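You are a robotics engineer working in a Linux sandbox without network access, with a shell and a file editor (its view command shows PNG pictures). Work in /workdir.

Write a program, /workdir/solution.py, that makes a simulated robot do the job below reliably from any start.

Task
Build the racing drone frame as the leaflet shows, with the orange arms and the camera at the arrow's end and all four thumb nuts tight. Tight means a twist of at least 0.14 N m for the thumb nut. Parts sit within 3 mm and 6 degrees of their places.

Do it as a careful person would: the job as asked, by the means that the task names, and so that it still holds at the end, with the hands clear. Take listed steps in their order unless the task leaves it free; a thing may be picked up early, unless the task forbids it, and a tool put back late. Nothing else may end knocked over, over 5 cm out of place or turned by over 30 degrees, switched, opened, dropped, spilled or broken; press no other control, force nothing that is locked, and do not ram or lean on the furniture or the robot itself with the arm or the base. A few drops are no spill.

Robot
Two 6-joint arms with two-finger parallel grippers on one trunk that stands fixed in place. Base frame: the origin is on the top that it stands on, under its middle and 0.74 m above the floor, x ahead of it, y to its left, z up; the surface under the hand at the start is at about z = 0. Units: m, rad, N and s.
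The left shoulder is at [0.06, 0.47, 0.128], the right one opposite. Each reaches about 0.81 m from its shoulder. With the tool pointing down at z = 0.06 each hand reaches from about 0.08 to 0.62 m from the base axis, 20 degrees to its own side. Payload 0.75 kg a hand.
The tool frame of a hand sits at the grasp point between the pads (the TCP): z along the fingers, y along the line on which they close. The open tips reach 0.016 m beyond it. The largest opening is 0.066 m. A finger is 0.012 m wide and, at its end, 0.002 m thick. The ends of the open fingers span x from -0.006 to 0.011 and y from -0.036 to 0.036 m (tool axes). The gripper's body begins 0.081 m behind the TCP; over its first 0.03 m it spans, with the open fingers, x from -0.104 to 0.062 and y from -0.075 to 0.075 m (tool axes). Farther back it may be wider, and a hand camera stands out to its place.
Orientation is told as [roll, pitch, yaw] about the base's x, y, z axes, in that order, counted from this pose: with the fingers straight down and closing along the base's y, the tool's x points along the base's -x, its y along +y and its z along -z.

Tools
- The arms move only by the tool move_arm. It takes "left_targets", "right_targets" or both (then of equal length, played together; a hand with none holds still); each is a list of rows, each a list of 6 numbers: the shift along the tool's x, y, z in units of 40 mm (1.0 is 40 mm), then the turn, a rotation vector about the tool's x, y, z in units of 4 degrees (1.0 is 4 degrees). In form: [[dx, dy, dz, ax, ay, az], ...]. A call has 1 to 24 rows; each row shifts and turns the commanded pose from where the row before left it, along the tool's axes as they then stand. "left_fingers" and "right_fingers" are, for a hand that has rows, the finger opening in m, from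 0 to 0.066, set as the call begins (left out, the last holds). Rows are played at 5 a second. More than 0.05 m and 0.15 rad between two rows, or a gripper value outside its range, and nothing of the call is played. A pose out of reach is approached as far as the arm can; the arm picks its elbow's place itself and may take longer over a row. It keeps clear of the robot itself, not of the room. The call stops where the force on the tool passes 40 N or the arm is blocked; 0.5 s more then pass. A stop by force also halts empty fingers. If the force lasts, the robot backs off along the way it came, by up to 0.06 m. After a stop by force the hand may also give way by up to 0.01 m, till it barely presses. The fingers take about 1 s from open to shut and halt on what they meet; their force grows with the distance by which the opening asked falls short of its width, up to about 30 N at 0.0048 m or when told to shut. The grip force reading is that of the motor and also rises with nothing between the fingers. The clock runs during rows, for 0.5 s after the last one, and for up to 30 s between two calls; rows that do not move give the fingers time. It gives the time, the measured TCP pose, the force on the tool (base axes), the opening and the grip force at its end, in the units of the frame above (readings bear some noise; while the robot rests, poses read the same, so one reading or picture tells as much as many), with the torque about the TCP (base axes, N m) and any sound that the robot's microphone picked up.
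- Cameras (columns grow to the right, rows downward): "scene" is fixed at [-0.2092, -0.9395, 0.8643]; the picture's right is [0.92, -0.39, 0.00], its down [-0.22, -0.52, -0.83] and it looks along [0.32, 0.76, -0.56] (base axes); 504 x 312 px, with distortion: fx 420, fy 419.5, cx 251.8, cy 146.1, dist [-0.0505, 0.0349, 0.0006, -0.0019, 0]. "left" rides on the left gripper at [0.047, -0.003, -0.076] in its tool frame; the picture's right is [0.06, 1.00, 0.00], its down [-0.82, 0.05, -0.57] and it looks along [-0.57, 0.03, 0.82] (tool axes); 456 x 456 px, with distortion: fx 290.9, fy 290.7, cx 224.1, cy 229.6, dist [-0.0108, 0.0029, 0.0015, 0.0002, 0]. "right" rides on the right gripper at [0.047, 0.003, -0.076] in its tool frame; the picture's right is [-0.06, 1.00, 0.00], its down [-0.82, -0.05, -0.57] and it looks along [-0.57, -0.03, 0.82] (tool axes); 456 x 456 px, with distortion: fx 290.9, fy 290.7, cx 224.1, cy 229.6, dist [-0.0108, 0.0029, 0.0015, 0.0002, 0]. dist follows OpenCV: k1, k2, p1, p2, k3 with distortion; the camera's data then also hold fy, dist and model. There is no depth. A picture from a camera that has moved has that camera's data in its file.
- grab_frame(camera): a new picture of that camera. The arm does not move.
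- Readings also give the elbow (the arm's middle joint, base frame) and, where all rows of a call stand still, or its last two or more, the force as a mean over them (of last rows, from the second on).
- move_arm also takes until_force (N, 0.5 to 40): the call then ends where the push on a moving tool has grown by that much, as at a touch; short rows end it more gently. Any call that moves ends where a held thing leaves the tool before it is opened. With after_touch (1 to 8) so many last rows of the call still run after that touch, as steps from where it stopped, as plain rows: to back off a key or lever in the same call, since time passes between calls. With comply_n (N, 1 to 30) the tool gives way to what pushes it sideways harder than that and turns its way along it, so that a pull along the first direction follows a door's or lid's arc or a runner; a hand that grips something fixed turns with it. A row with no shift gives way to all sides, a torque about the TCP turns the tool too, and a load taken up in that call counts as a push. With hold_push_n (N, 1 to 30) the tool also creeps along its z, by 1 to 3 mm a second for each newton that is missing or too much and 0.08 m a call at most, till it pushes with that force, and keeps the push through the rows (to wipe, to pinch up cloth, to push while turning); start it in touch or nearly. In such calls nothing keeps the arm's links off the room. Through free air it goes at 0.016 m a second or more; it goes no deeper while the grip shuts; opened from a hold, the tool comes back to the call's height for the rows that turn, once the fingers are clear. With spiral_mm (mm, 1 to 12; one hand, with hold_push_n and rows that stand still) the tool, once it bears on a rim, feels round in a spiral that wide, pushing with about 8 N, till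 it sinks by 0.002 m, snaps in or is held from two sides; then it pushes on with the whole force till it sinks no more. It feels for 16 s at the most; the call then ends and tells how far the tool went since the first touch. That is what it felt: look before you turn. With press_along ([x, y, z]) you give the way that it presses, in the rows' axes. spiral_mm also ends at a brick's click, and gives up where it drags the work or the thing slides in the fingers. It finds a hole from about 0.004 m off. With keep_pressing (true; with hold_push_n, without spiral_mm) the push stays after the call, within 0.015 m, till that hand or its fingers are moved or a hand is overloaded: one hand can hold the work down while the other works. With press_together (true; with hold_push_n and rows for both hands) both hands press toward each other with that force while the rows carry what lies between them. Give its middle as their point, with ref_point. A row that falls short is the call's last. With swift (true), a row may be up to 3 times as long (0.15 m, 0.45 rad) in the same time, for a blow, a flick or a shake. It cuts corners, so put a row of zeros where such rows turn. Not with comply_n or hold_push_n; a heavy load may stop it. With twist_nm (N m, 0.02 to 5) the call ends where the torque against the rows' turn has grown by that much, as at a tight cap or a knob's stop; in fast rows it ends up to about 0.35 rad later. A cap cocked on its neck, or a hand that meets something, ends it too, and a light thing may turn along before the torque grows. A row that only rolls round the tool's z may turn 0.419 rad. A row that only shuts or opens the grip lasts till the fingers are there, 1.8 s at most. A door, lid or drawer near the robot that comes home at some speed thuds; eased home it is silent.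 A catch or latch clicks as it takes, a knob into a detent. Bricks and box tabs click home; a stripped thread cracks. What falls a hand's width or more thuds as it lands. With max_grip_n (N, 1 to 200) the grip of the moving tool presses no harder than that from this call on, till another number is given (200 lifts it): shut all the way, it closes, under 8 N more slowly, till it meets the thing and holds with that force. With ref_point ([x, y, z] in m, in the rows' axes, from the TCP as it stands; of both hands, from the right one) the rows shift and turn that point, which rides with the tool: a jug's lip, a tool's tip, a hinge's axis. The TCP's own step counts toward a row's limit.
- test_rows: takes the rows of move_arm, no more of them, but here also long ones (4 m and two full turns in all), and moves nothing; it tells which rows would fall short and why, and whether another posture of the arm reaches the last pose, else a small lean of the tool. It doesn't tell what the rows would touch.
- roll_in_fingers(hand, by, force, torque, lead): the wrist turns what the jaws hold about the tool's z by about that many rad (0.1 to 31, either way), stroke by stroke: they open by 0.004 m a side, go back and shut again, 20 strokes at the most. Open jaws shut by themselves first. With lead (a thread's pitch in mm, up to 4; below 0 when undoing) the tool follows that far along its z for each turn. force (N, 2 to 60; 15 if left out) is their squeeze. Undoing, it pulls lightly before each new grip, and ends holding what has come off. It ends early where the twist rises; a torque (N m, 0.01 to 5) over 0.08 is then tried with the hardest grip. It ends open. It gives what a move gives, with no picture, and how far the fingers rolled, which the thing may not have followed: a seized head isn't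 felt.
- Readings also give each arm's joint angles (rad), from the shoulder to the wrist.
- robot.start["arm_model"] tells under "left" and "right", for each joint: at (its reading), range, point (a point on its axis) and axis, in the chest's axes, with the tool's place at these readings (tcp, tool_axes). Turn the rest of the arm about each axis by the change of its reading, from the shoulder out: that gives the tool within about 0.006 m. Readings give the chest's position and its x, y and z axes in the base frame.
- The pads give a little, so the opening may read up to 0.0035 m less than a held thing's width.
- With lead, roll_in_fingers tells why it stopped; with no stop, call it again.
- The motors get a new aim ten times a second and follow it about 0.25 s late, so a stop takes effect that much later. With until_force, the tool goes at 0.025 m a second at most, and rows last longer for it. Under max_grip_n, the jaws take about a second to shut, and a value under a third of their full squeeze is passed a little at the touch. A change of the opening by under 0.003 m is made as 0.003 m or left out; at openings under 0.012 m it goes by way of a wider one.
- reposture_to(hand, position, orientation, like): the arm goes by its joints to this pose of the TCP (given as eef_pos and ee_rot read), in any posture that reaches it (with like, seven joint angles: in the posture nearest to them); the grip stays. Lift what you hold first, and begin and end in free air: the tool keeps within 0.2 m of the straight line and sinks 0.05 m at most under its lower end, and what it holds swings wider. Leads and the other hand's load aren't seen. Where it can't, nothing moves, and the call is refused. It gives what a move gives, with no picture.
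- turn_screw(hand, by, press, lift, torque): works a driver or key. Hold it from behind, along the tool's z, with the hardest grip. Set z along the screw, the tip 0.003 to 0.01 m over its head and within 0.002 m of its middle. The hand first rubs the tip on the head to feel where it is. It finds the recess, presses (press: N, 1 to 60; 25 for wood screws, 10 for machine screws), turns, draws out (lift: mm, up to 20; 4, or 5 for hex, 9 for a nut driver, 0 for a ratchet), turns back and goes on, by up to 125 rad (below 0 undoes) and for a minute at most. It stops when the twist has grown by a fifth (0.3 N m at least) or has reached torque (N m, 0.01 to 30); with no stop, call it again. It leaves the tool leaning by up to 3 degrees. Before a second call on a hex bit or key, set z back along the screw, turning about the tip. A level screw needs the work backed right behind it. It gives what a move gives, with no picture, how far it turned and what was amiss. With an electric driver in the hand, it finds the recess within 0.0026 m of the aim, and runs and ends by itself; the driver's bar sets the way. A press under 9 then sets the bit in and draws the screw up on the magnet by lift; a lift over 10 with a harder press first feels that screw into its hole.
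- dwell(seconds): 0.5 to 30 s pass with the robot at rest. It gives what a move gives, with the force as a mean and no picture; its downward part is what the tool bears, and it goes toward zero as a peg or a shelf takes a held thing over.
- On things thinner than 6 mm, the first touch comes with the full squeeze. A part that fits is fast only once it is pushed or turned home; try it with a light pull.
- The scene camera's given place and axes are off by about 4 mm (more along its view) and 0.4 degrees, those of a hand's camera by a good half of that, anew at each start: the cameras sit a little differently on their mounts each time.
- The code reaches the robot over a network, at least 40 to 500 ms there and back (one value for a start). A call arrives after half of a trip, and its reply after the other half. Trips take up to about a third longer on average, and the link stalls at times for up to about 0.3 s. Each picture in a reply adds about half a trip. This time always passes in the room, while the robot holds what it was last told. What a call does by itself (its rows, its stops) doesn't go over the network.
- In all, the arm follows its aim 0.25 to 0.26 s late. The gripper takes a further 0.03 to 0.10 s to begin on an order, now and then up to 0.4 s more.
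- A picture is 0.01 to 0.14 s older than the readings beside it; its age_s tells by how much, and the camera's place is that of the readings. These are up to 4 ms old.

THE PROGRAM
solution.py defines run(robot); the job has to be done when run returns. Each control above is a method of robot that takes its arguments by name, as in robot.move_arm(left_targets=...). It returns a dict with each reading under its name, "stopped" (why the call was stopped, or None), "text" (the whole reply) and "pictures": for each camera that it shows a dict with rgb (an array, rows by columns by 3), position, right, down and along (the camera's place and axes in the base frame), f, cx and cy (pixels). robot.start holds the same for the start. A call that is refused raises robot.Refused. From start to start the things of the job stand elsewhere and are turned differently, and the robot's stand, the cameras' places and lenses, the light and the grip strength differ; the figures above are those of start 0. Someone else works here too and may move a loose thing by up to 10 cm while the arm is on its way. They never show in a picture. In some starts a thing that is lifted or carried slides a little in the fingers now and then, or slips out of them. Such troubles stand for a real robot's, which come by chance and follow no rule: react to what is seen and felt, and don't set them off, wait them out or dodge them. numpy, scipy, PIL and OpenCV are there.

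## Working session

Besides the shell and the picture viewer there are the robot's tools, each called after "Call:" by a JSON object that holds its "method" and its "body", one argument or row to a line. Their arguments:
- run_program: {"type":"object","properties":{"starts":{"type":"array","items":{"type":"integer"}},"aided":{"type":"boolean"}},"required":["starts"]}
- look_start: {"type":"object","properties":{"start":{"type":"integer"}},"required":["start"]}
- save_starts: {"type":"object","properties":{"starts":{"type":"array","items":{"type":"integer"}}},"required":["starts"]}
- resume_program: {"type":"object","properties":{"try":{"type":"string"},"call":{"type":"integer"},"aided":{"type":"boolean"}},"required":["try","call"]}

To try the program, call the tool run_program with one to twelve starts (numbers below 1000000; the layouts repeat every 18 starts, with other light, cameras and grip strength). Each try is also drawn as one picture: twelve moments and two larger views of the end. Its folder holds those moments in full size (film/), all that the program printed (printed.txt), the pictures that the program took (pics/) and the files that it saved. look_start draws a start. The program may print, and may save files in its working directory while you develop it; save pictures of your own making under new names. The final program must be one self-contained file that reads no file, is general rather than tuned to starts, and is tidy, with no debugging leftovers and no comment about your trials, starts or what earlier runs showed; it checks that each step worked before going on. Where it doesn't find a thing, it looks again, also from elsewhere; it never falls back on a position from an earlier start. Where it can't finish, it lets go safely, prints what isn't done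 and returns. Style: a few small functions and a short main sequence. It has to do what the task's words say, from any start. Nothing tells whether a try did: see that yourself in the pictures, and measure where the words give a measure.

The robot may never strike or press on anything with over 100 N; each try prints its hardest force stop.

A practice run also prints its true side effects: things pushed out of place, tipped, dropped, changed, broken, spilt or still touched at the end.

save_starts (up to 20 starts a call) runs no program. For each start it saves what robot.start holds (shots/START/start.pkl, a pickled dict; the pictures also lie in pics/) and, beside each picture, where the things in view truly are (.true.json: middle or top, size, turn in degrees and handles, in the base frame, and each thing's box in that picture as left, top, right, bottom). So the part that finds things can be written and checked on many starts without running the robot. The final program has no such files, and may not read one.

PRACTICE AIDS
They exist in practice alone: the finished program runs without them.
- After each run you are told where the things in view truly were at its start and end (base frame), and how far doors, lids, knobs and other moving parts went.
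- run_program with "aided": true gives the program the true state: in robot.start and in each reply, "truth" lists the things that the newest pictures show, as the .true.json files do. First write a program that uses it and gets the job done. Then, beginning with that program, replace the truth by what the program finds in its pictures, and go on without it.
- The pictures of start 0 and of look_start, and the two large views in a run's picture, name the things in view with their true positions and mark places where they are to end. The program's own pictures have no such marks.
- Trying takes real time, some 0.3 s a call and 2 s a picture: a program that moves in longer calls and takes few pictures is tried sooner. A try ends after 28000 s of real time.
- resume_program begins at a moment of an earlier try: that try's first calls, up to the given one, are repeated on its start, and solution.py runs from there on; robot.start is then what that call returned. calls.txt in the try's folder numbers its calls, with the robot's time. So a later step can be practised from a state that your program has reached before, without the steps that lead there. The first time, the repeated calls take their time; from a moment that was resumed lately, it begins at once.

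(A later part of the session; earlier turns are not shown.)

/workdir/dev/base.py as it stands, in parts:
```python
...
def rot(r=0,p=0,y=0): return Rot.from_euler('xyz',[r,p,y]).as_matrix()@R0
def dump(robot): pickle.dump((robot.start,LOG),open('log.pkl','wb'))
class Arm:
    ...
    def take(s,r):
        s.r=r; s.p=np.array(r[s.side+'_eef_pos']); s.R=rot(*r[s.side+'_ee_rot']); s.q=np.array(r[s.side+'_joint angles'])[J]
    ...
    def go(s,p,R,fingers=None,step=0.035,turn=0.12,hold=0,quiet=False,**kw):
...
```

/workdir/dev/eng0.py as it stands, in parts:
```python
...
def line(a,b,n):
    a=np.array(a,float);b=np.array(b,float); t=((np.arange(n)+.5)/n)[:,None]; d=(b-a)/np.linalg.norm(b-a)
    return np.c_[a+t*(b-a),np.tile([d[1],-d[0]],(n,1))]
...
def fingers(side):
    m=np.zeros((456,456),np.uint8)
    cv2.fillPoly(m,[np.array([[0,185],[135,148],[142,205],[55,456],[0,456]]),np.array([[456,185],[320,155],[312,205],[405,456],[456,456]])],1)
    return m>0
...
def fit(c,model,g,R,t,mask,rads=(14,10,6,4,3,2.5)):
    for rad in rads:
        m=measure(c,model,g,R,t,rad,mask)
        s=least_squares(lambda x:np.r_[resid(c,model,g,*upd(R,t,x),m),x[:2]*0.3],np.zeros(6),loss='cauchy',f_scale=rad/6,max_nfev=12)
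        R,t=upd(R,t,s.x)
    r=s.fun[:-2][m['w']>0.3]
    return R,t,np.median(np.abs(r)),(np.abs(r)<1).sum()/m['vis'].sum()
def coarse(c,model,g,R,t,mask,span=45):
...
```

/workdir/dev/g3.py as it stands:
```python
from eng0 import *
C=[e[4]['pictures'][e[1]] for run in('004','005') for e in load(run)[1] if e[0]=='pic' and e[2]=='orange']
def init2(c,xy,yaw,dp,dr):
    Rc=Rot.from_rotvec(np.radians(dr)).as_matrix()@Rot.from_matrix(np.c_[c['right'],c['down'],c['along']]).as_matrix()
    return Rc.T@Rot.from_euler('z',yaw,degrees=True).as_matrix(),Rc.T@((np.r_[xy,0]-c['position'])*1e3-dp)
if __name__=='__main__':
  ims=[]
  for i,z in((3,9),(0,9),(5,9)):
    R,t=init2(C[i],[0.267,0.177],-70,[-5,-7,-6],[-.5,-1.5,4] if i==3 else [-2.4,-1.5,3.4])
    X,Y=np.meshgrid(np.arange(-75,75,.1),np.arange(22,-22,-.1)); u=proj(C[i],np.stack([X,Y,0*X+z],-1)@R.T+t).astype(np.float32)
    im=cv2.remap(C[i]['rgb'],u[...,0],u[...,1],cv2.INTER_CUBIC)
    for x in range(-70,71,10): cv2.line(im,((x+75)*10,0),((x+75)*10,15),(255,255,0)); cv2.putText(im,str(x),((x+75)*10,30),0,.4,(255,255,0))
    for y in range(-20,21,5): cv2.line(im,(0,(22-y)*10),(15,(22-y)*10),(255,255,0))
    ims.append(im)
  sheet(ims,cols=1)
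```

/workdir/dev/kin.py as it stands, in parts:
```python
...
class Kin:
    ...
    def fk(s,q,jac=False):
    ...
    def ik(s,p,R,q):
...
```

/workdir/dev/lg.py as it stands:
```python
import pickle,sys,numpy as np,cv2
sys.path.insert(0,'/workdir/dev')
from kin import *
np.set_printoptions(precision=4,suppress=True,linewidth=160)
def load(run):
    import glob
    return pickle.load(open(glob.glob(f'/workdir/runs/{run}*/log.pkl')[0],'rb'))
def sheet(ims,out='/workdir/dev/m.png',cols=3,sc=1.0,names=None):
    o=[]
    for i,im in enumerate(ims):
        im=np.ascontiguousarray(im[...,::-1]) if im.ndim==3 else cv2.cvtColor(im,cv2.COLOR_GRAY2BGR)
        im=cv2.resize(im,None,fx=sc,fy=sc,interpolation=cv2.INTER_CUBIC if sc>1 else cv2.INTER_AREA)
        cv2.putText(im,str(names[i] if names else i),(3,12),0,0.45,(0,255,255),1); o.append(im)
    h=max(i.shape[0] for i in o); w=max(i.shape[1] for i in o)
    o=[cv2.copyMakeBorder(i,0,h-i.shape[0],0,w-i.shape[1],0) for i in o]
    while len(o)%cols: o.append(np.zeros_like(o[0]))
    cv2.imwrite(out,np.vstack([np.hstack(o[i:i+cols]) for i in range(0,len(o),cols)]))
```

View /workdir/dev/m.png

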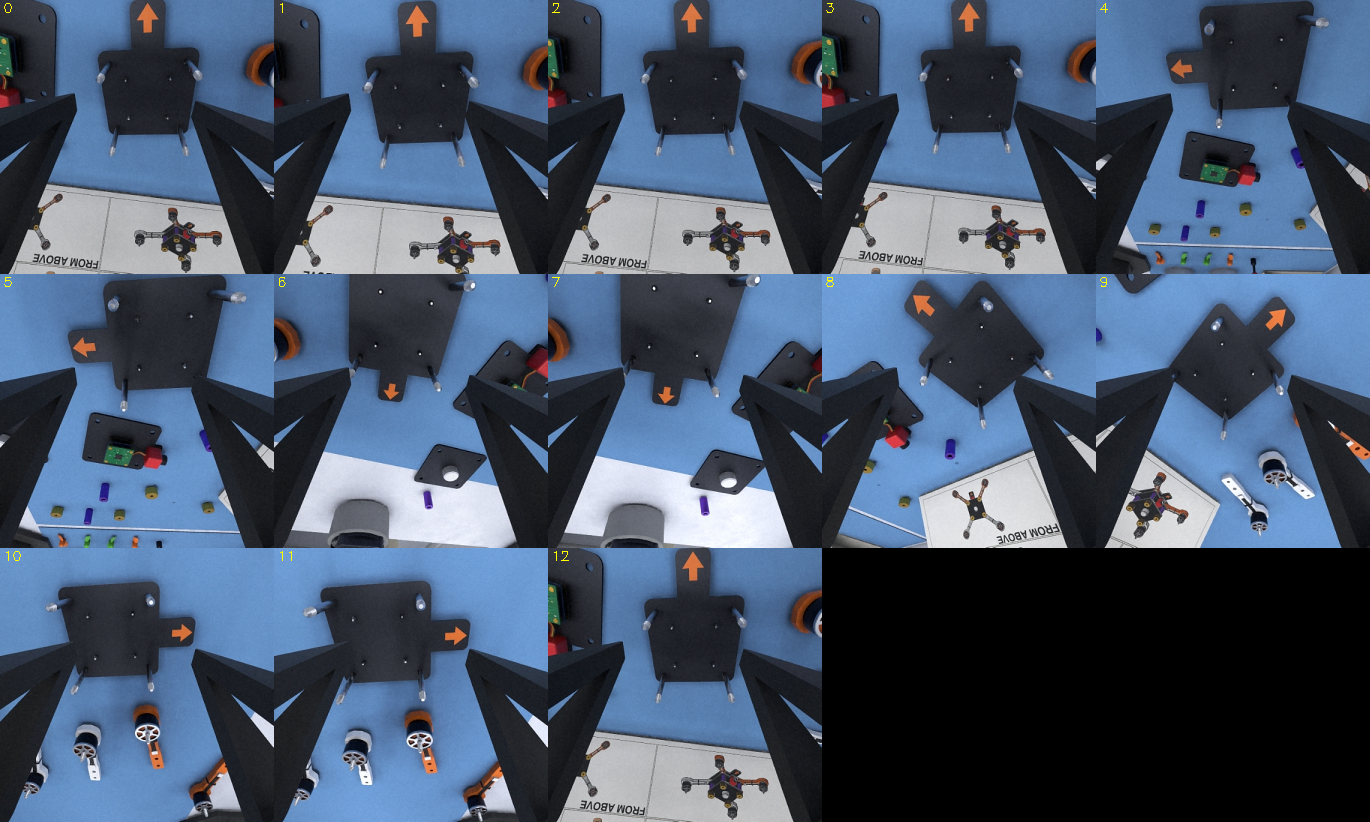

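```bash
cd /workdir/dev; cat > v3.py <<'E'
from eng0 import *
from g3 import init2
g=pickle.load(open('g_plate.pkl','rb'))[0]
def nom(side):
    s=1 if side=='left' else -1
    Rc=Rot.from_matrix(np.array([[0.0598*s,0.9982,0],[-0.8167,0.049*s,-0.5749],[-0.5739,0.0344*s,0.8182]])).as_matrix()
    return Rc.T,np.array([47.05,-2.82*s,-75.9])
yaw=-170; xy=np.array([.312,.039])-.016*np.array([np.cos(np.radians(yaw)),np.sin(np.radians(yaw))])
out={}
for run in ('007_start2','007_start20'):
    st,L=pickle.load(open(f'../runs/{run}/log.pkl','rb')); K=Kin(st,'left')
    P=[e for e in L if e[0]=='pic']; D=[]
    Rz=Rot.from_euler('z',yaw,degrees=True).as_matrix()
    for e in P:
        c=e[4]['pictures']['left']; mask=fingers('left'); best=None
        for dp,dr in (([-6,-7,-6],[-2.4,-1.5,3.4]),([0,0,0],[0,0,0]),([0,0,5],[2,2,0])):
            R,t=init2(c,xy,yaw,dp,dr); R,t=coarse(c,plate,g,R,t,mask,44); R,t,er,f=fit(c,plate,g,R,t,mask,(8,6,4,3,2.5,2))
            if best is None or f>best[3]: best=(R,t,er,f)
            if f>.7: break
        R,t,er,f=best
        Rw=Rz@R.T; pw=np.r_[xy*1e3,0]-Rw@t
        Rm,tm=nom('left'); Rt=Rw@Rm.T; pt=pw-Rt@tm
        r=e[3]; Rr=rot(*r['left_ee_rot']); pr=np.array(r['left_eef_pos'])*1e3
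        print(round(er,2),round(f,2),'tcp err',(pt-pr).round(1),'rot',(1e3*Rot.from_matrix(Rt@Rr.T).as_rotvec()).round(0),np.array(r['left_joint angles'])[J].round(2))
        q,_=K.ik(pr/1e3,Rr,np.array(r['left_joint angles'])[J]); D.append((q,pr,Rr,pw,Rw,f))
    out[run]=(st,D)
pickle.dump(out,open('rep.pkl','wb'))
E
time python3 v3.py
```

```text
0.18 0.93 tcp err [-2.7 -7.3 -4.7] rot [-41. -23.  61.] [ 1.04  0.54  1.25 -0.    1.35  1.05]
0.17 0.9 tcp err [-3.3 -7.6 -5. ] rot [-40. -27.  59.] [ 1.04  0.57  1.25 -0.    1.34  1.04]
0.17 0.92 tcp err [-2.9 -7.8 -5. ] rot [-40. -25.  59.] [ 1.04  0.54  1.26 -0.    1.34  1.04]
0.17 0.95 tcp err [-3.  -7.2 -5.3] rot [-41. -25.  60.] [1.04 0.54 1.25 0.   1.35 1.04]
0.16 0.92 tcp err [-5.  -9.8 -4.9] rot [-49. -23.  59.] [ 1.04  0.54  1.26 -0.    1.35 -0.52]
0.16 0.94 tcp err [-5.1 -9.6 -4.8] rot [-50. -26.  60.] [ 1.04  0.56  1.25 -0.    1.34 -0.52]
0.17 0.91 tcp err [-7.4 -8.4 -4.9] rot [-49. -16.  59.] [ 1.04  0.54  1.26 -0.    1.34 -1.85]
0.15 0.92 tcp err [-7.  -8.1 -5.2] rot [-47. -19.  59.] [ 1.04  0.56  1.25  0.    1.34 -1.85]
0.15 0.92 tcp err [-3.3 -9.1 -4.5] rot [-46. -25.  58.] [ 1.04  0.54  1.25 -0.    1.35  0.25]
0.11 0.93 tcp err [-3.5 -5.6 -4.9] rot [-40. -20.  59.] [1.04 0.53 1.25 0.   1.34 1.84]
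0.15 0.92 tcp err [-5.2 -5.2 -5. ] rot [-43. -17.  59.] [1.04 0.53 1.26 0.   1.34 2.61]
0.16 0.91 tcp err [-5.2 -5.  -4.9] rot [-43. -18.  58.] [ 1.04  0.56  1.25 -0.    1.34  2.61]
0.17 0.92 tcp err [-3.  -7.4 -5. ] rot [-40. -24.  59.] [1.04 0.54 1.25 0.   1.35 1.05]
0.24 0.91 tcp err [-7.9 -7.3  1.9] rot [-46. -27.  61.] [ 1.04  0.54  1.25 -0.    1.35  1.04]
0.25 0.86 tcp err [-7.8 -7.6  1.9] rot [-43. -26.  59.] [ 1.05  0.56  1.25 -0.    1.34  1.04]
0.22 0.9 tcp err [-7.5 -7.5  2. ] rot [-46. -24.  61.] [1.04 0.53 1.26 0.   1.34 1.04]
0.23 0.88 tcp err [-8.3 -7.2  1.9] rot [-47. -26.  61.] [ 1.04  0.54  1.24 -0.    1.35  1.03]
0.26 0.91 tcp err [-5.4 -5.   2. ] rot [-48. -18.  59.] [ 1.04  0.53  1.26 -0.    1.34 -0.52]
0.23 0.93 tcp err [-5.6 -5.5  1.9] rot [-44. -21.  60.] [ 1.04  0.56  1.25 -0.    1.35 -0.52]
0.23 0.88 tcp err [-3.3 -6.5  2. ] rot [-47. -18.  59.] [ 1.04  0.54  1.25 -0.    1.34 -1.86]
0.22 0.92 tcp err [-3.4 -6.5  2. ] rot [-45. -18.  60.] [ 1.04  0.56  1.25 -0.01  1.35 -1.85]
0.2 0.93 tcp err [-7.1 -5.7  1.9] rot [-48. -22.  60.] [ 1.04  0.53  1.26 -0.    1.34  0.24]
0.19 0.95 tcp err [-6.6 -8.7  2. ] rot [-45. -21.  60.] [ 1.04  0.54  1.26 -0.    1.34  1.85]
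0.24 0.9 tcp err [-4.8 -9.1  2.3] rot [-45. -20.  62.] [1.04 0.53 1.26 0.   1.34 2.61]
0.28 0.89 tcp err [-4.9 -9.2  2. ] rot [-45. -18.  62.] [ 1.04  0.56  1.25 -0.    1.34  2.61]
0.24 0.9 tcp err [-7.9 -7.5  1.7] rot [-44. -25.  61.] [ 1.04  0.53  1.26 -0.    1.34  1.05]
real	0m47.542s
user	0m47.508s
sys	0m0.180s
```

```bash
cd /workdir/dev; python3 -c "import matplotlib; print(matplotlib.__version__)"; cat > v4.py <<'E'
from lg import *
rows=[]
for run in ('007_start2','007_start20'):
    st,L=pickle.load(open(f'../runs/{run}/log.pkl','rb')); K=Kin(st,'left')
    M=[e for e in L if e[0]=='move' and e[1]=='left']; prev=None
    for i,e in enumerate(M):
        r=e[4]; q0=np.array(r['left_joint angles'])[J]
        q,_=K.ik(np.array(r['left_eef_pos']),rot(*r['left_ee_rot']),q0); c,_=K.ik(e[2],e[3],q0)
        if prev is not None and i>27: rows.append(np.r_[c,q,prev[0],prev[1],run=='007_start2',r['time'],q0])
        prev=(c,q)
D=np.array(rows); np.save('jd.npy',D)
W=440; im=np.full((2*W,3*W,3),255,np.uint8)
for j in range(6):
    x=(D[:,j]-D[:,18+j])*1e3; y=(D[:,6+j]-D[:,18+j])*1e3; o=np.array([j%3*W+W//2,j//3*W+W//2]); s=6 if j==1 else 12
    for k in range(-30,31,5):
        if abs(k*s)<W/2:
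            cv2.line(im,(o[0]+k*s,o[1]-W//2+5),(o[0]+k*s,o[1]+W//2-5),(225,)*3 if k else (0,0,0)); cv2.line(im,(o[0]-W//2+5,o[1]+k*s),(o[0]+W//2-5,o[1]+k*s),(225,)*3 if k else (0,0,0))
    for a,b,k in zip(x,y,D[:,24]):
        if max(abs(a),abs(b))*s<W/2: cv2.circle(im,(int(o[0]+a*s),int(o[1]-b*s)),2,(200,0,0) if k else (0,0,200),-1)
cv2.imwrite('m.png',im)
print(((D[:,6:12]-D[:,26:32])*1e3).std(0))
E
python3 v4.py
```

```text
[0.6634 0.9926 1.6936 0.7451 1.4476 0.9151]Traceback (most recent call last):
  File "<string>", line 1, in <module>
    import matplotlib; print(matplotlib.__version__)
    ^^^^^^^^^^^^^^^^^
ModuleNotFoundError: No module named 'matplotlib'
```

View /workdir/dev/m.png

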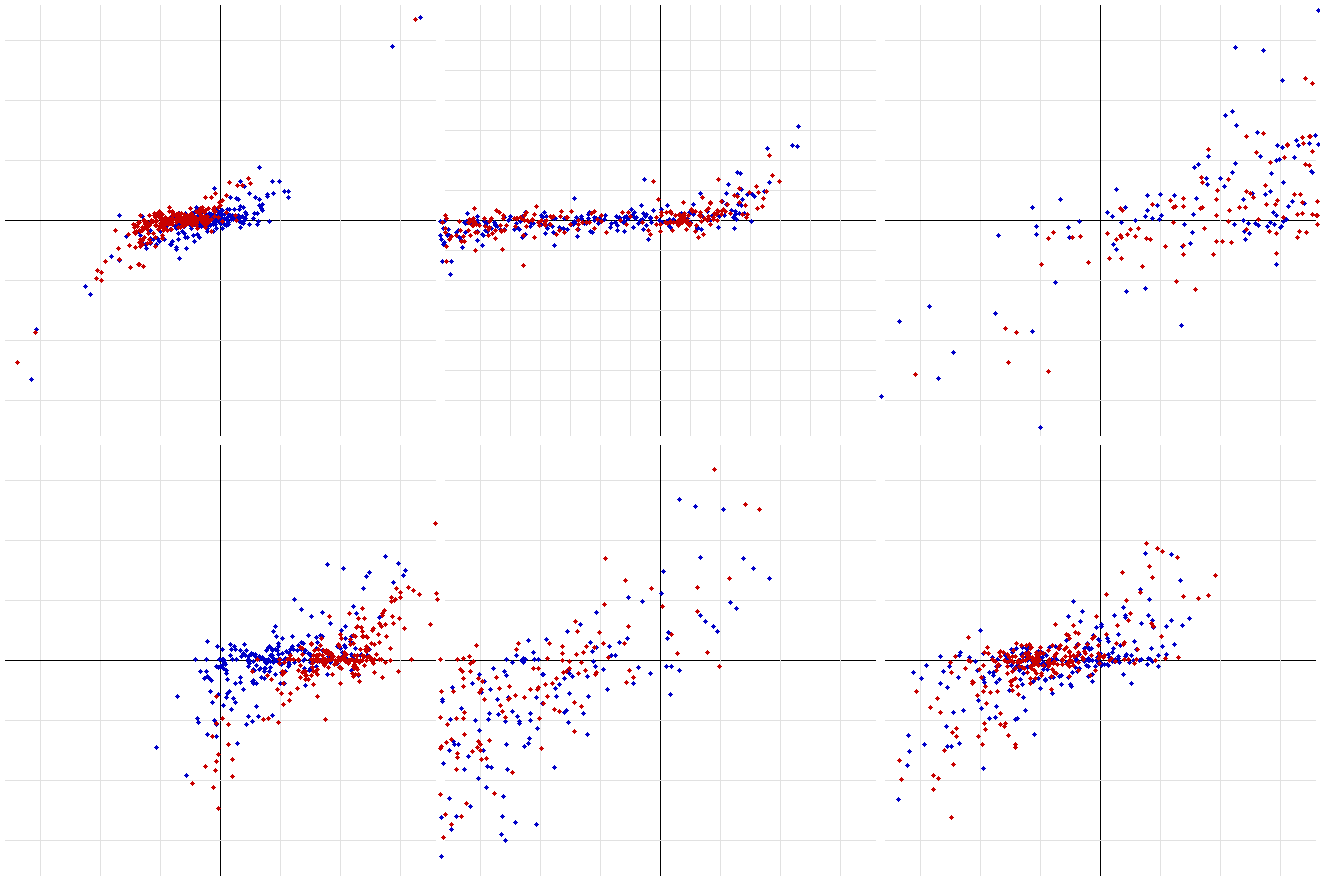

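```bash
cd /workdir/dev; cat > p5.py <<'E'
import time
def run(robot):
    t0=time.time()
    L=Arm(robot,'left'); Rr=Arm(robot,'right'); rng=np.random.default_rng(1); out=[]
    for PL,PR in (((0.25,0.0,0.1),(0.3,-0.3,0.1)),((0.3,0.25,0.1),(0.2,-0.0,0.1))):
        if PL[1]==0: Rr.go(PR,rot()); L.go(PL,rot())
        else: L.go(PL,rot()); Rr.go(PR,rot(0,0,1))
        home={A.side:A.k.ik(A.cp,A.cR,A.q)[0] for A in (L,Rr)}
        amp=np.array([7,32,22,14,16,14])*1e-3
        for i in range(170):
            a={}; cs={}; hold=[0,0,0,2][i%4]
            for A in (L,Rr):
                c=home[A.side]+amp*rng.uniform(-1,1,6) if i%10!=9 else A.k.ik(A.cp,A.cR,A.q)[0]
                p,R=A.k.fk(c); a[A.side+'_targets']=A.rows(p,R,0.049,0.14,hold); A.cp=p; A.cR=R; cs[A.side]=c
            n=max(map(len,a.values())); a={k:v+[[0.]*6]*(n-len(v)) for k,v in a.items()}
            r=robot.move_arm(**a)
            for A in (L,Rr):
                q0=A.k.ik(A.p,A.R,A.q)[0]; A.take(r); q=A.k.ik(A.p,A.R,A.q)[0]
                out.append(np.r_[A is L,PL[1]==0,n,cs[A.side],q0,q,r[A.side+'_force'],r[A.side+'_torque'],r['time']])
    np.save('id.npy',np.array(out)); print(r['text']); print(time.time()-t0)
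E
cat kin.py base.py p5.py > ../solution.py
```

```text
(no output)
```

Call:
{"method": "run_program", "body": {
  "starts": [3,8],
  "aided": true
}}

```text
start 3: the program ran to its end; ended at 319 s after 344 calls; force stops 0; side effects: none; picture: runs/008_start3/film.png
truly, at the start (base frame, m): bottom plate middle [0.366, 0.285, 0.025], turned -103.0 degrees; motor arm middle [0.153, 0.32, 0.021], turned 93.0 degrees; motor arm middle [0.282, 0.429, 0.021], turned -93.0 degrees; motor arm middle [0.357, 0.422, 0.021], turned -95.0 degrees; motor arm middle [0.417, 0.477, 0.021], turned 93.0 degrees; camera deck middle [0.248, 0.164, 0.011], turned 95.0 degrees; top plate middle [0.4, 0.12, 0.008], turned 140.0 degrees; spacer middle [0.225, 0.017, 0.012], turned 144.0 degrees; spacer middle [0.275, -0.141, 0.012], turned -39.0 degrees; spacer middle [0.111, 0.077, 0.012], turned -76.0 degrees; spacer middle [0.142, -0.043, 0.012], turned -72.0 degrees; thumb nut middle [0.227, -0.057, 0.007], turned -79.0 degrees; thumb nut middle [0.346, -0.154, 0.007], turned -89.0 degrees; thumb nut middle [0.469, -0.027, 0.007], turned -107.0 degrees; thumb nut middle [0.36, 0.023, 0.007], turned -97.0 degrees; ducted drone frame middle [0.365, -0.535, 0.016], turned -90.0 degrees
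truly, at the end (base frame, m): bottom plate middle [0.366, 0.285, 0.025], turned -103.0 degrees; motor arm middle [0.153, 0.32, 0.021], turned 93.0 degrees; motor arm middle [0.282, 0.429, 0.021], turned -93.0 degrees; motor arm middle [0.357, 0.422, 0.021], turned -95.0 degrees; motor arm middle [0.417, 0.477, 0.021], turned 93.0 degrees; camera deck middle [0.248, 0.164, 0.011], turned 95.0 degrees; top plate middle [0.4, 0.12, 0.008], turned 140.0 degrees; spacer middle [0.257, -0.076, 0.006], turned -180.0 degrees; spacer middle [0.275, -0.141, 0.012], turned -39.0 degrees; spacer middle [0.111, 0.077, 0.012], turned -76.0 degrees; spacer middle [0.142, -0.043, 0.012], turned -72.0 degrees; thumb nut middle [0.227, -0.057, 0.007], turned -79.0 degrees; thumb nut middle [0.346, -0.154, 0.007], turned -89.0 degrees; thumb nut middle [0.36, 0.023, 0.007], turned -97.0 degrees; push-on propeller middle [0.245, -0.235, 0.008], turned -84.0 degrees; push-on propeller middle [0.303, -0.235, 0.008], turned -95.0 degrees
right t 2.0 err mm [1.8 0.2 5.2] deg [-0.   -0.8  -0.17] F [1.5, 0.7, 5.2] 0.0659 None
left t 5.0 err mm [ 2.5  4.1 -0.7] deg [ 0.92 -0.17  0.  ] F [-5.9, 16.5, -3.1] 0.0659 None
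left t 162.6 err mm [-0.2 -2.2 -6.8] deg [ 1.09  0.28 -0.17] F [8.0, -7.7, 0.3] 0.0659 None
right t 165.0 err mm [ 4.5 -3.7 -4.9] deg [-0.69 -0.64 -0.69] F [-4.1, -14.4, -2.4] 0.0659 None
time: 319.3
left_eef_pos: [0.3011, 0.2536, 0.0936]
left_ee_rot: [0.031, 0.007, 0.002]
left_force: [-6.2, 8.4, -1.8]
left_mean force: [-7.38, 7.59, -2.16]
left_torque: [-0.18, -0.12, 0.01]
left_grip_width: 0.0659
left_grasp_force: 0.1
left_joint angles: [0.742, 0.005, 0.0, 2.03, -0.019, 1.133, 0.75]
left_elbow: [0.1049, 0.4289, 0.4279]
right_eef_pos: [0.2025, -0.0027, 0.0831]
right_ee_rot: [-0.037, 0.035, 1.012]
right_force: [1.5, 3.0, 3.5]
right_mean force: [0.32, 2.81, 4.3]
right_torque: [-0.13, 0.13, -0.04]
right_grip_width: 0.0659
right_grasp_force: 0.1
right_joint angles: [1.285, 0.543, 0.0, 1.269, -0.026, 1.375, 0.278]
right_elbow: [0.118, -0.273, 0.3539]
left joints allow a turn about the tool's z of: [3.665, -2.269]
right joints allow a turn about the tool's z of: [2.793, -3.316]
chest position: [0.0, -0.0001, 0.128]
chest axes: [[1.0, 0.0, 0.0], [0.0, 1.0, 0.0], [0.0, 0.0, 1.0]]
192.99318408966064

start 8: the program ran to its end; ended at 324 s after 344 calls; force stops 0; side effects: none; picture: runs/008_start8/film.png
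truly, at the start (base frame, m): bottom plate middle [0.18, -0.051, 0.025], turned 56.0 degrees; motor arm middle [0.127, 0.187, 0.021], turned 101.0 degrees; motor arm middle [0.217, 0.249, 0.021], turned -65.0 degrees; motor arm middle [0.333, 0.261, 0.021], turned -65.0 degrees; motor arm middle [0.42, 0.207, 0.021], turned 86.0 degrees; camera deck middle [0.268, -0.2, 0.011], turned 81.0 degrees; top plate middle [0.325, 0.053, 0.008], turned 84.0 degrees; spacer middle [0.302, -0.019, 0.012], turned 53.0 degrees; spacer middle [0.337, -0.089, 0.012], turned 179.0 degrees; spacer middle [0.437, -0.284, 0.012], turned -143.0 degrees; thumb nut middle [0.122, -0.224, 0.007], turned -84.0 degrees; thumb nut middle [0.238, -0.353, 0.007], turned -95.0 degrees; thumb nut middle [0.208, -0.285, 0.007], turned -62.0 degrees; thumb nut middle [0.317, -0.324, 0.007], turned -114.0 degrees; video antenna middle [0.43, -0.435, 0.023], turned -90.0 degrees; racing frame leaflet middle [0.577, -0.003, 0.133], turned -90.0 degrees
truly, at the end (base frame, m): bottom plate middle [0.18, -0.051, 0.025], turned 56.0 degrees; motor arm middle [0.127, 0.187, 0.021], turned 101.0 degrees; motor arm middle [0.217, 0.249, 0.021], turned -65.0 degrees; motor arm middle [0.333, 0.261, 0.021], turned -65.0 degrees; motor arm middle [0.42, 0.207, 0.021], turned 86.0 degrees; camera deck middle [0.268, -0.2, 0.011], turned 81.0 degrees; top plate middle [0.325, 0.053, 0.008], turned 84.0 degrees; spacer middle [0.302, -0.019, 0.012], turned 53.0 degrees; spacer middle [0.337, -0.089, 0.012], turned 179.0 degrees; thumb nut middle [0.122, -0.224, 0.007], turned -84.0 degrees; thumb nut middle [0.238, -0.353, 0.007], turned -95.0 degrees; thumb nut middle [0.208, -0.285, 0.007], turned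 -62.0 degrees; thumb nut middle [0.317, -0.324, 0.007], turned -114.0 degrees; racing frame leaflet middle [0.577, -0.003, 0.133], turned -90.0 degrees; push-on propeller middle [0.195, -0.435, 0.008], turned -84.0 degrees; push-on propeller middle [0.253, -0.435, 0.008], turned -95.0 degrees
right t 1.8 err mm [ 1.6  0.  -2.2] deg [-0.8   0.92 -0.11] F [8.2, 5.4, -0.3] 0.066 None
left t 3.4 err mm [1.4 0.5 0.2] deg [ 0.29 -0.17 -0.11] F [2.9, -7.5, 2.5] 0.066 None
left t 163.9 err mm [-0.5 -2.6 -3.6] deg [ 0.29  0.51 -0.29] F [7.4, -7.1, 0.3] 0.066 None
right t 166.3 err mm [ 1.6 -3.5 -0.9] deg [-0.4  -0.83 -0.52] F [-3.8, -12.7, -2.2] 0.066 None
time: 323.6
left_eef_pos: [0.3014, 0.2517, 0.0948]
left_ee_rot: [0.012, 0.004, 0.0]
left_force: [-5.2, 6.3, -2.0]
left_mean force: [-5.72, 6.17, -1.95]
left_torque: [-0.24, -0.21, -0.01]
left_grip_width: 0.066
left_grasp_force: 0.0
left_joint angles: [0.74, -0.002, 0.0, 2.035, -0.007, 1.121, 0.74]
left_elbow: [0.103, 0.4299, 0.4279]
right_eef_pos: [0.2021, -0.0027, 0.0863]
right_ee_rot: [-0.033, 0.028, 1.014]
right_force: [0.3, -1.0, 2.4]
right_mean force: [-0.45, -0.12, 2.75]
right_torque: [0.13, 0.04, -0.01]
right_grip_width: 0.066
right_grasp_force: 0.0
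right_joint angles: [1.285, 0.534, 0.0, 1.272, -0.024, 1.372, 0.276]
right_elbow: [0.1171, -0.274, 0.3559]
left joints allow a turn about the tool's z of: [3.665, -2.269]
right joints allow a turn about the tool's z of: [2.793, -3.316]
chest position: [0.0, -0.0001, 0.1281]
chest axes: [[1.0, 0.0, 0.0], [0.0, 1.0, 0.0], [0.0, 0.0, 1.0]]
193.3071961402893
```

```bash
cd /workdir; ls -la --time-style=full-iso runs/008*/id.npy
```

```text
-rw-r--r-- 1 agent agent 152448 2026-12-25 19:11:32.119910745 +0000 runs/008_start3/id.npy
-rw-r--r-- 1 agent agent 152448 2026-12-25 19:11:31.628206721 +0000 runs/008_start8/id.npy
```

View /workdir/runs/008_start3/film.png

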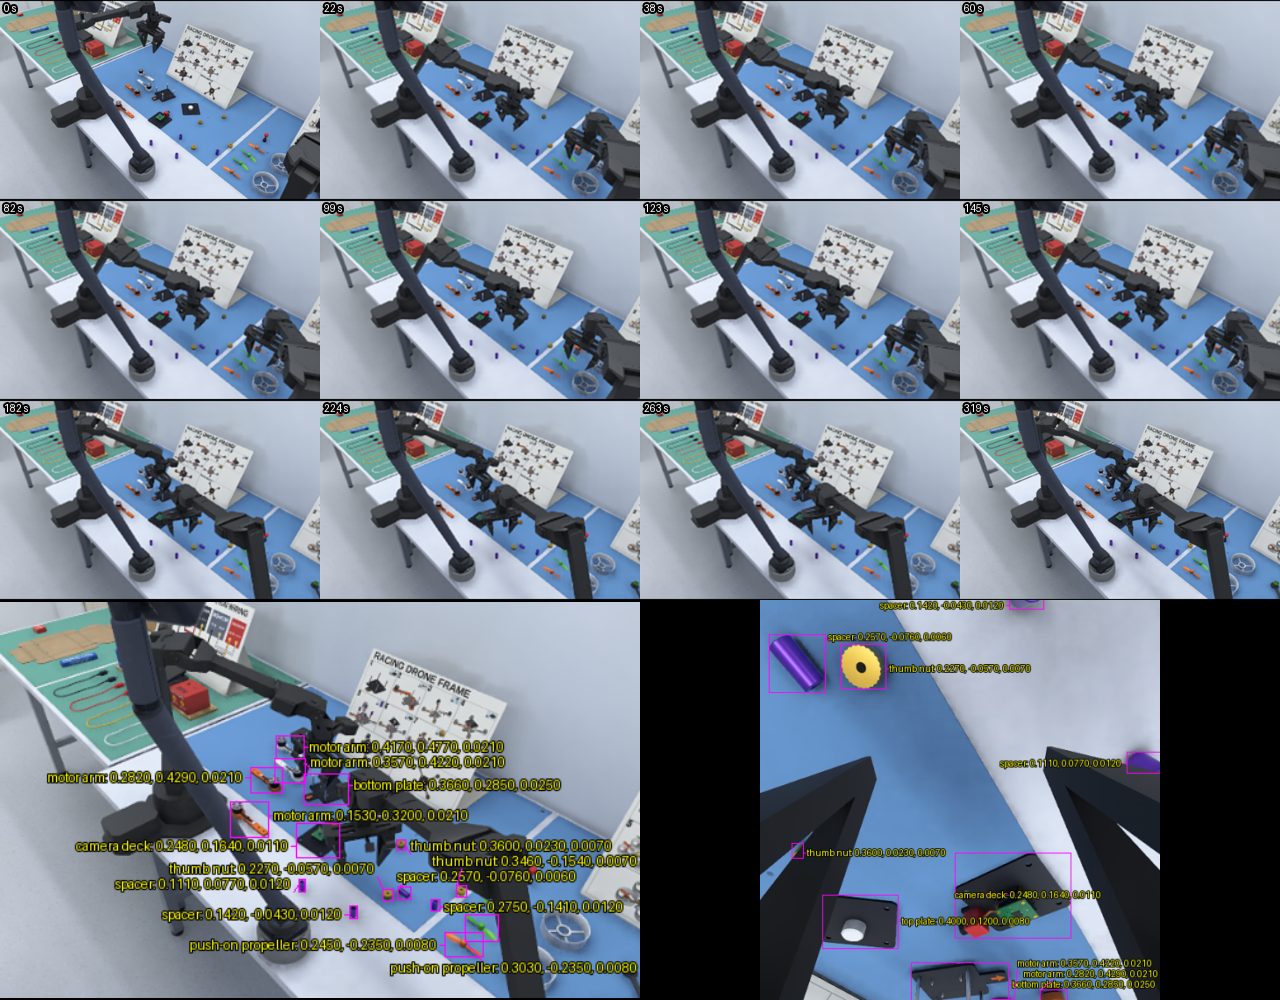

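```bash
cd /workdir/dev; cat > v5.py <<'E'
from lg import *
W=330; im=np.full((4*W,6*W,3),255,np.uint8)
for k,run in enumerate(('008_start3','008_start8')):
  D=np.load(f'../runs/{run}/id.npy')
  for ph in (1,0):
    for j in range(6):
      o=np.array([j*W+W//2,(2*k+1-ph)*W+W//2]); s=[12,3,4,6,6,6][j]
      for kk in range(-50,51,10):
        if abs(kk*s)<W/2:
            cv2.line(im,(o[0]+kk*s,o[1]-W//2+5),(o[0]+kk*s,o[1]+W//2-5),(225,)*3 if kk else (0,0,0)); cv2.line(im,(o[0]-W//2+5,o[1]+kk*s),(o[0]+W//2-5,o[1]+kk*s),(225,)*3 if kk else (0,0,0))
      for d in D[D[:,1]==ph]:
        a=(d[3+j]-d[9+j])*1e3; b=(d[15+j]-d[9+j])*1e3
        if max(abs(a),abs(b))*s<W/2: cv2.circle(im,(int(o[0]+a*s),int(o[1]-b*s)),2,(200,0,0) if d[0] else (0,0,200),-1 if d[2]==1 else 1)
cv2.imwrite('m.png',im)
E
python3 v5.py
```

```text
(no output)
```

View /workdir/dev/m.png

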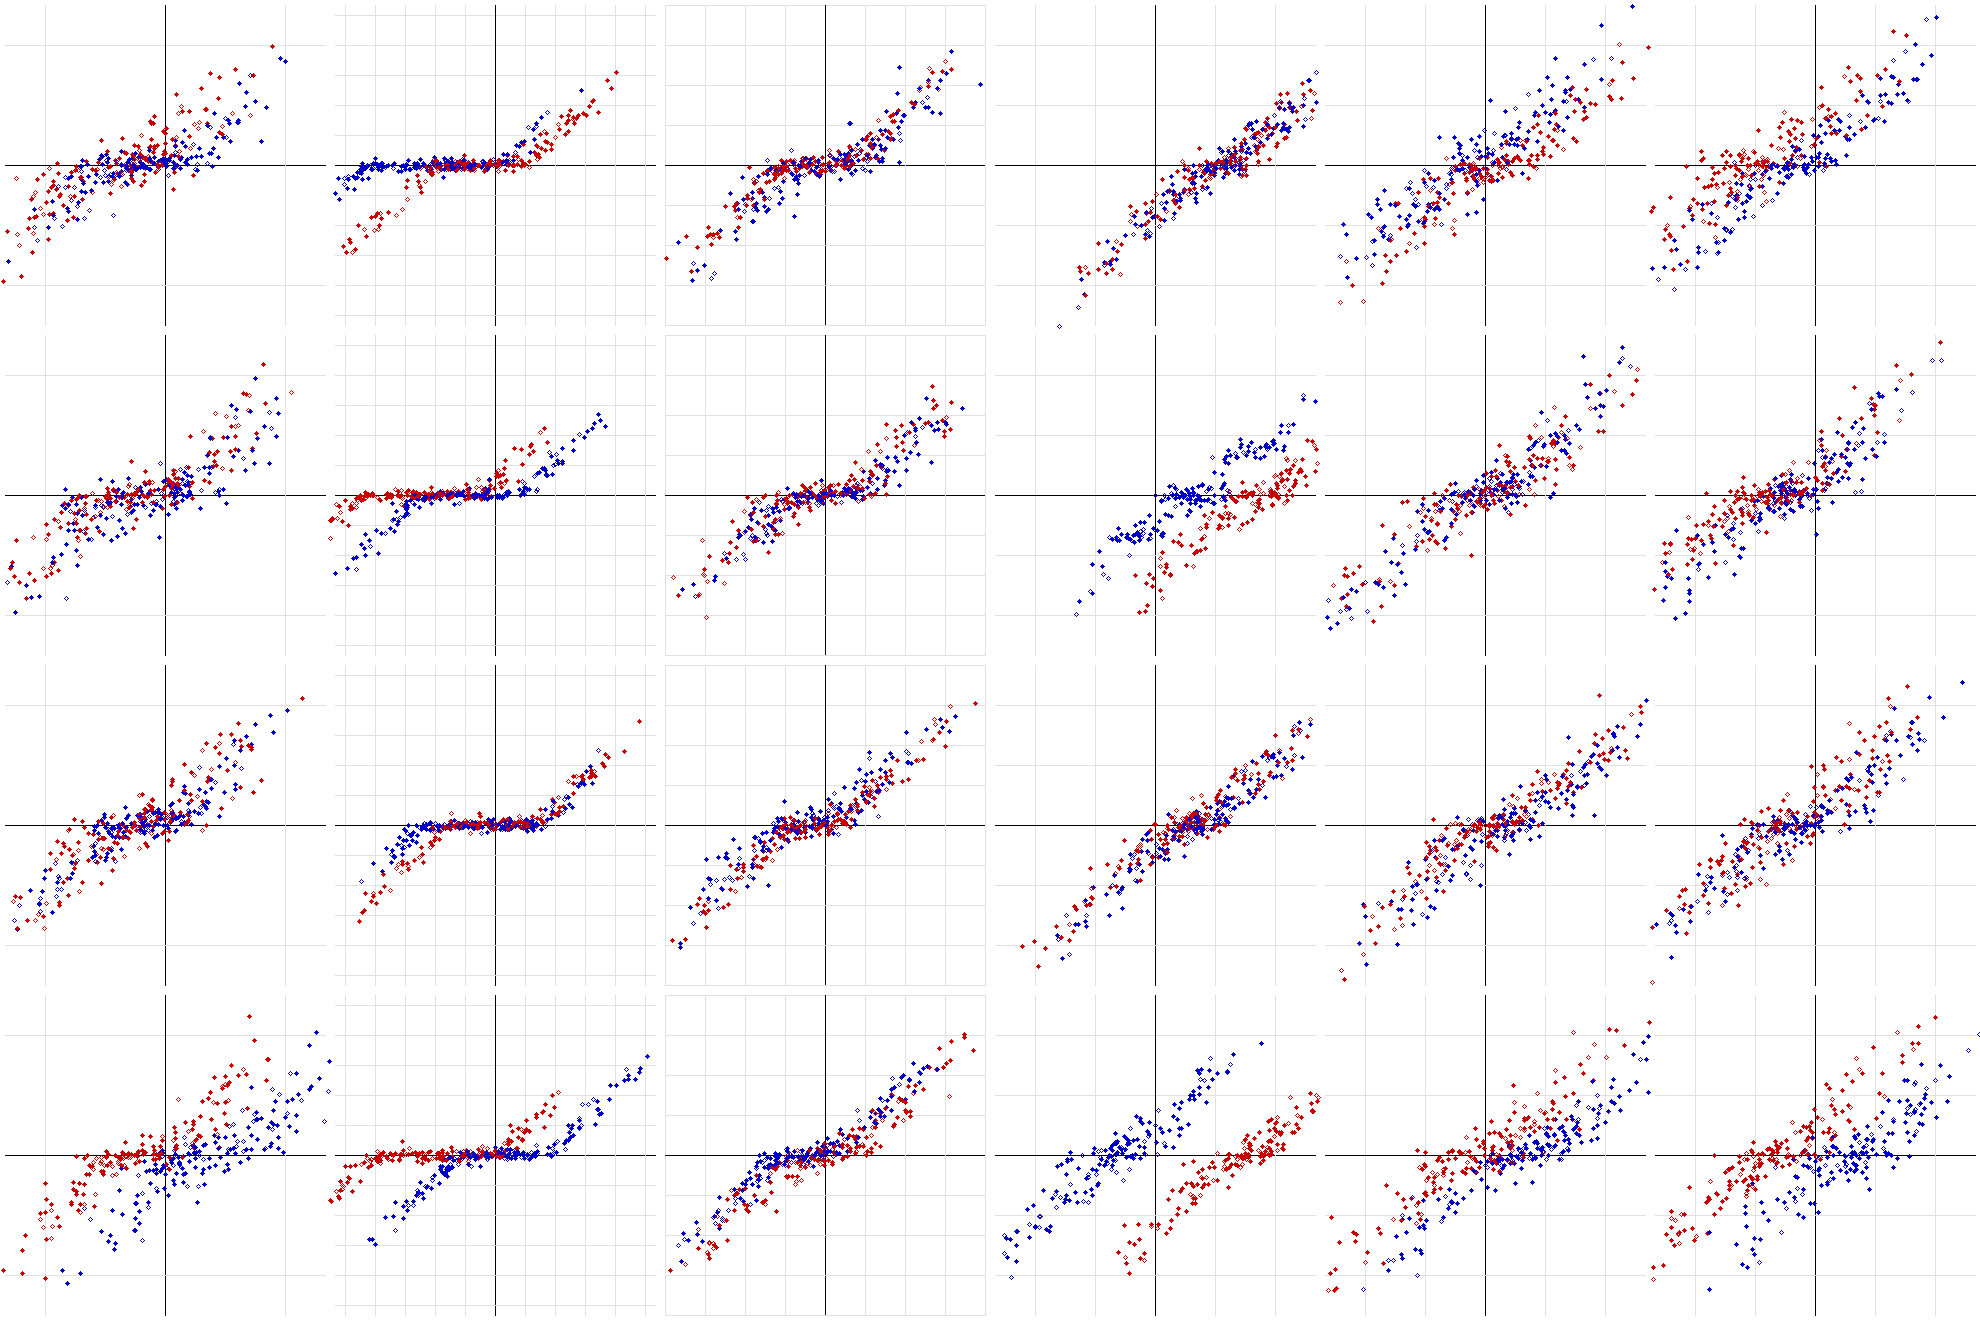

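```bash
cd /workdir/dev; cat > v6.py <<'E'
from lg import *
from scipy.optimize import least_squares
W=330;H=200; im=np.full((8*H,6*W,3),255,np.uint8); row=0
for run in ('008_start3','008_start8'):
  D0=np.load(f'../runs/{run}/id.npy')
  for ph in (1,0):
   for side in (1,0):
    D=D0[(D0[:,1]==ph)&(D0[:,0]==side)]; s=''
    for j in range(6):
      x=(D[:,3+j]-D[:,9+j])*1e3; y=(D[:,15+j]-D[:,9+j])*1e3
      f=lambda p:(x-p[0])-np.clip(x-p[0],-p[1],p[1])*(1-p[2])
      o=least_squares(lambda p:f(p)-y,[np.mean(x-y),np.std(x-y),0.05]); r=y-f(o.x); out=np.abs(x-o.x[0])>o.x[1]; k=out[1:]&out[:-1]
      ac=np.mean(r[1:][k]*r[:-1][k])/np.mean(r[out]**2) if k.any() else 0
      s+=f' | {o.x[0]:5.1f} {o.x[1]:4.1f} {o.x[2]:4.2f} sd {r[out].std():3.1f} {r[~out].std():3.1f} ac {ac:4.1f}'
      cv2.line(im,(j*W,row*H+H//2),(j*W+W-10,row*H+H//2),(0,0,0))
      for i in np.flatnonzero(out): cv2.circle(im,(int(j*W+i*1.85),int(row*H+H/2-r[i]*12)),2,(200,0,0) if y[i]>0 else (0,0,200),-1)
    print(s); row+=1
cv2.imwrite('m.png',im)
E
python3 v6.py
```

```text
 |  -1.6  4.4 0.17 sd 1.4 0.8 ac  0.4 | -20.5 23.1 0.02 sd 2.1 1.1 ac -0.6 |   0.1 12.4 0.29 sd 4.5 2.9 ac  0.1 |  11.1 10.1 0.72 sd 2.0 1.8 ac -0.6 |  -2.3 16.9 0.69 sd 3.6 3.3 ac  0.4 |  -3.2  6.5 0.48 sd 3.0 2.0 ac  0.4
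 |  -3.6  5.5 0.40 sd 2.0 1.4 ac -0.1 |  -4.8 16.0 0.04 sd 2.6 1.3 ac -0.0 |  -2.3  9.8 0.12 sd 2.4 1.3 ac  0.1 |  10.8  6.2 0.45 sd 2.3 1.7 ac -0.1 |   2.6  7.5 0.38 sd 3.2 1.8 ac  0.5 |  -9.5  9.4 0.49 sd 4.1 3.0 ac  0.2
 |  -1.1  4.8 0.27 sd 2.2 1.1 ac  0.4 |  -7.9 18.4 0.06 sd 2.3 1.2 ac  0.5 |   0.5 10.1 0.13 sd 3.2 1.3 ac  0.4 |   6.6  3.6 0.17 sd 2.3 1.5 ac  0.1 |  -0.7  5.2 0.30 sd 2.9 1.8 ac  0.2 |  -4.0  3.4 0.11 sd 3.4 1.8 ac  0.1
 |  -2.4  3.9 0.24 sd 1.7 0.9 ac  0.2 | -24.4 21.5 0.04 sd 2.7 1.1 ac  0.0 |  -1.7 13.4 0.33 sd 4.5 2.7 ac  0.3 |  17.7  6.0 0.48 sd 2.2 1.8 ac -0.0 |  -0.6 12.5 0.54 sd 3.9 2.8 ac -0.0 |  -7.9  6.3 0.29 sd 2.9 1.9 ac -0.1
 |  -1.8  3.6 0.29 sd 1.1 0.9 ac  0.4 |  -4.6 20.2 0.01 sd 2.4 1.0 ac  0.0 |  -4.7  8.6 0.24 sd 4.0 2.3 ac  0.5 |   6.8  8.0 0.61 sd 2.3 1.6 ac  0.2 |   4.0  9.4 0.53 sd 3.2 2.6 ac  0.2 |  -2.6  6.9 0.40 sd 3.0 1.9 ac -0.2
 |  -2.2  5.4 0.50 sd 2.2 1.4 ac -0.2 |  -0.7 15.5 0.02 sd 2.1 1.1 ac  0.2 |  -2.1  7.9 0.19 sd 2.3 1.4 ac -0.0 |   5.2  6.5 0.45 sd 2.3 1.7 ac -0.1 |   2.0  7.0 0.40 sd 2.9 1.9 ac -0.3 |  -4.9  5.1 0.46 sd 3.8 2.9 ac  0.1
 |   3.8  4.2 0.38 sd 1.8 1.3 ac  0.1 |   3.1 16.0 0.06 sd 2.1 1.2 ac -0.0 |  -4.7  8.9 0.20 sd 2.5 1.4 ac  0.2 |  -6.1  8.0 0.61 sd 2.5 2.2 ac -0.2 |   6.5  7.4 0.36 sd 2.7 1.7 ac -0.0 |   6.1  6.6 0.44 sd 3.7 2.5 ac -0.1
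 |  -2.1  2.6 0.17 sd 1.5 0.6 ac  0.2 | -19.2 21.3 0.02 sd 2.5 1.2 ac  0.6 |  -0.3 11.0 0.35 sd 3.5 2.1 ac  0.1 |  15.3  8.1 0.58 sd 2.1 1.6 ac -0.1 |  -1.3  5.3 0.25 sd 3.4 2.0 ac -0.1 |  -6.4  7.3 0.52 sd 3.0 2.1 ac  0.0
```

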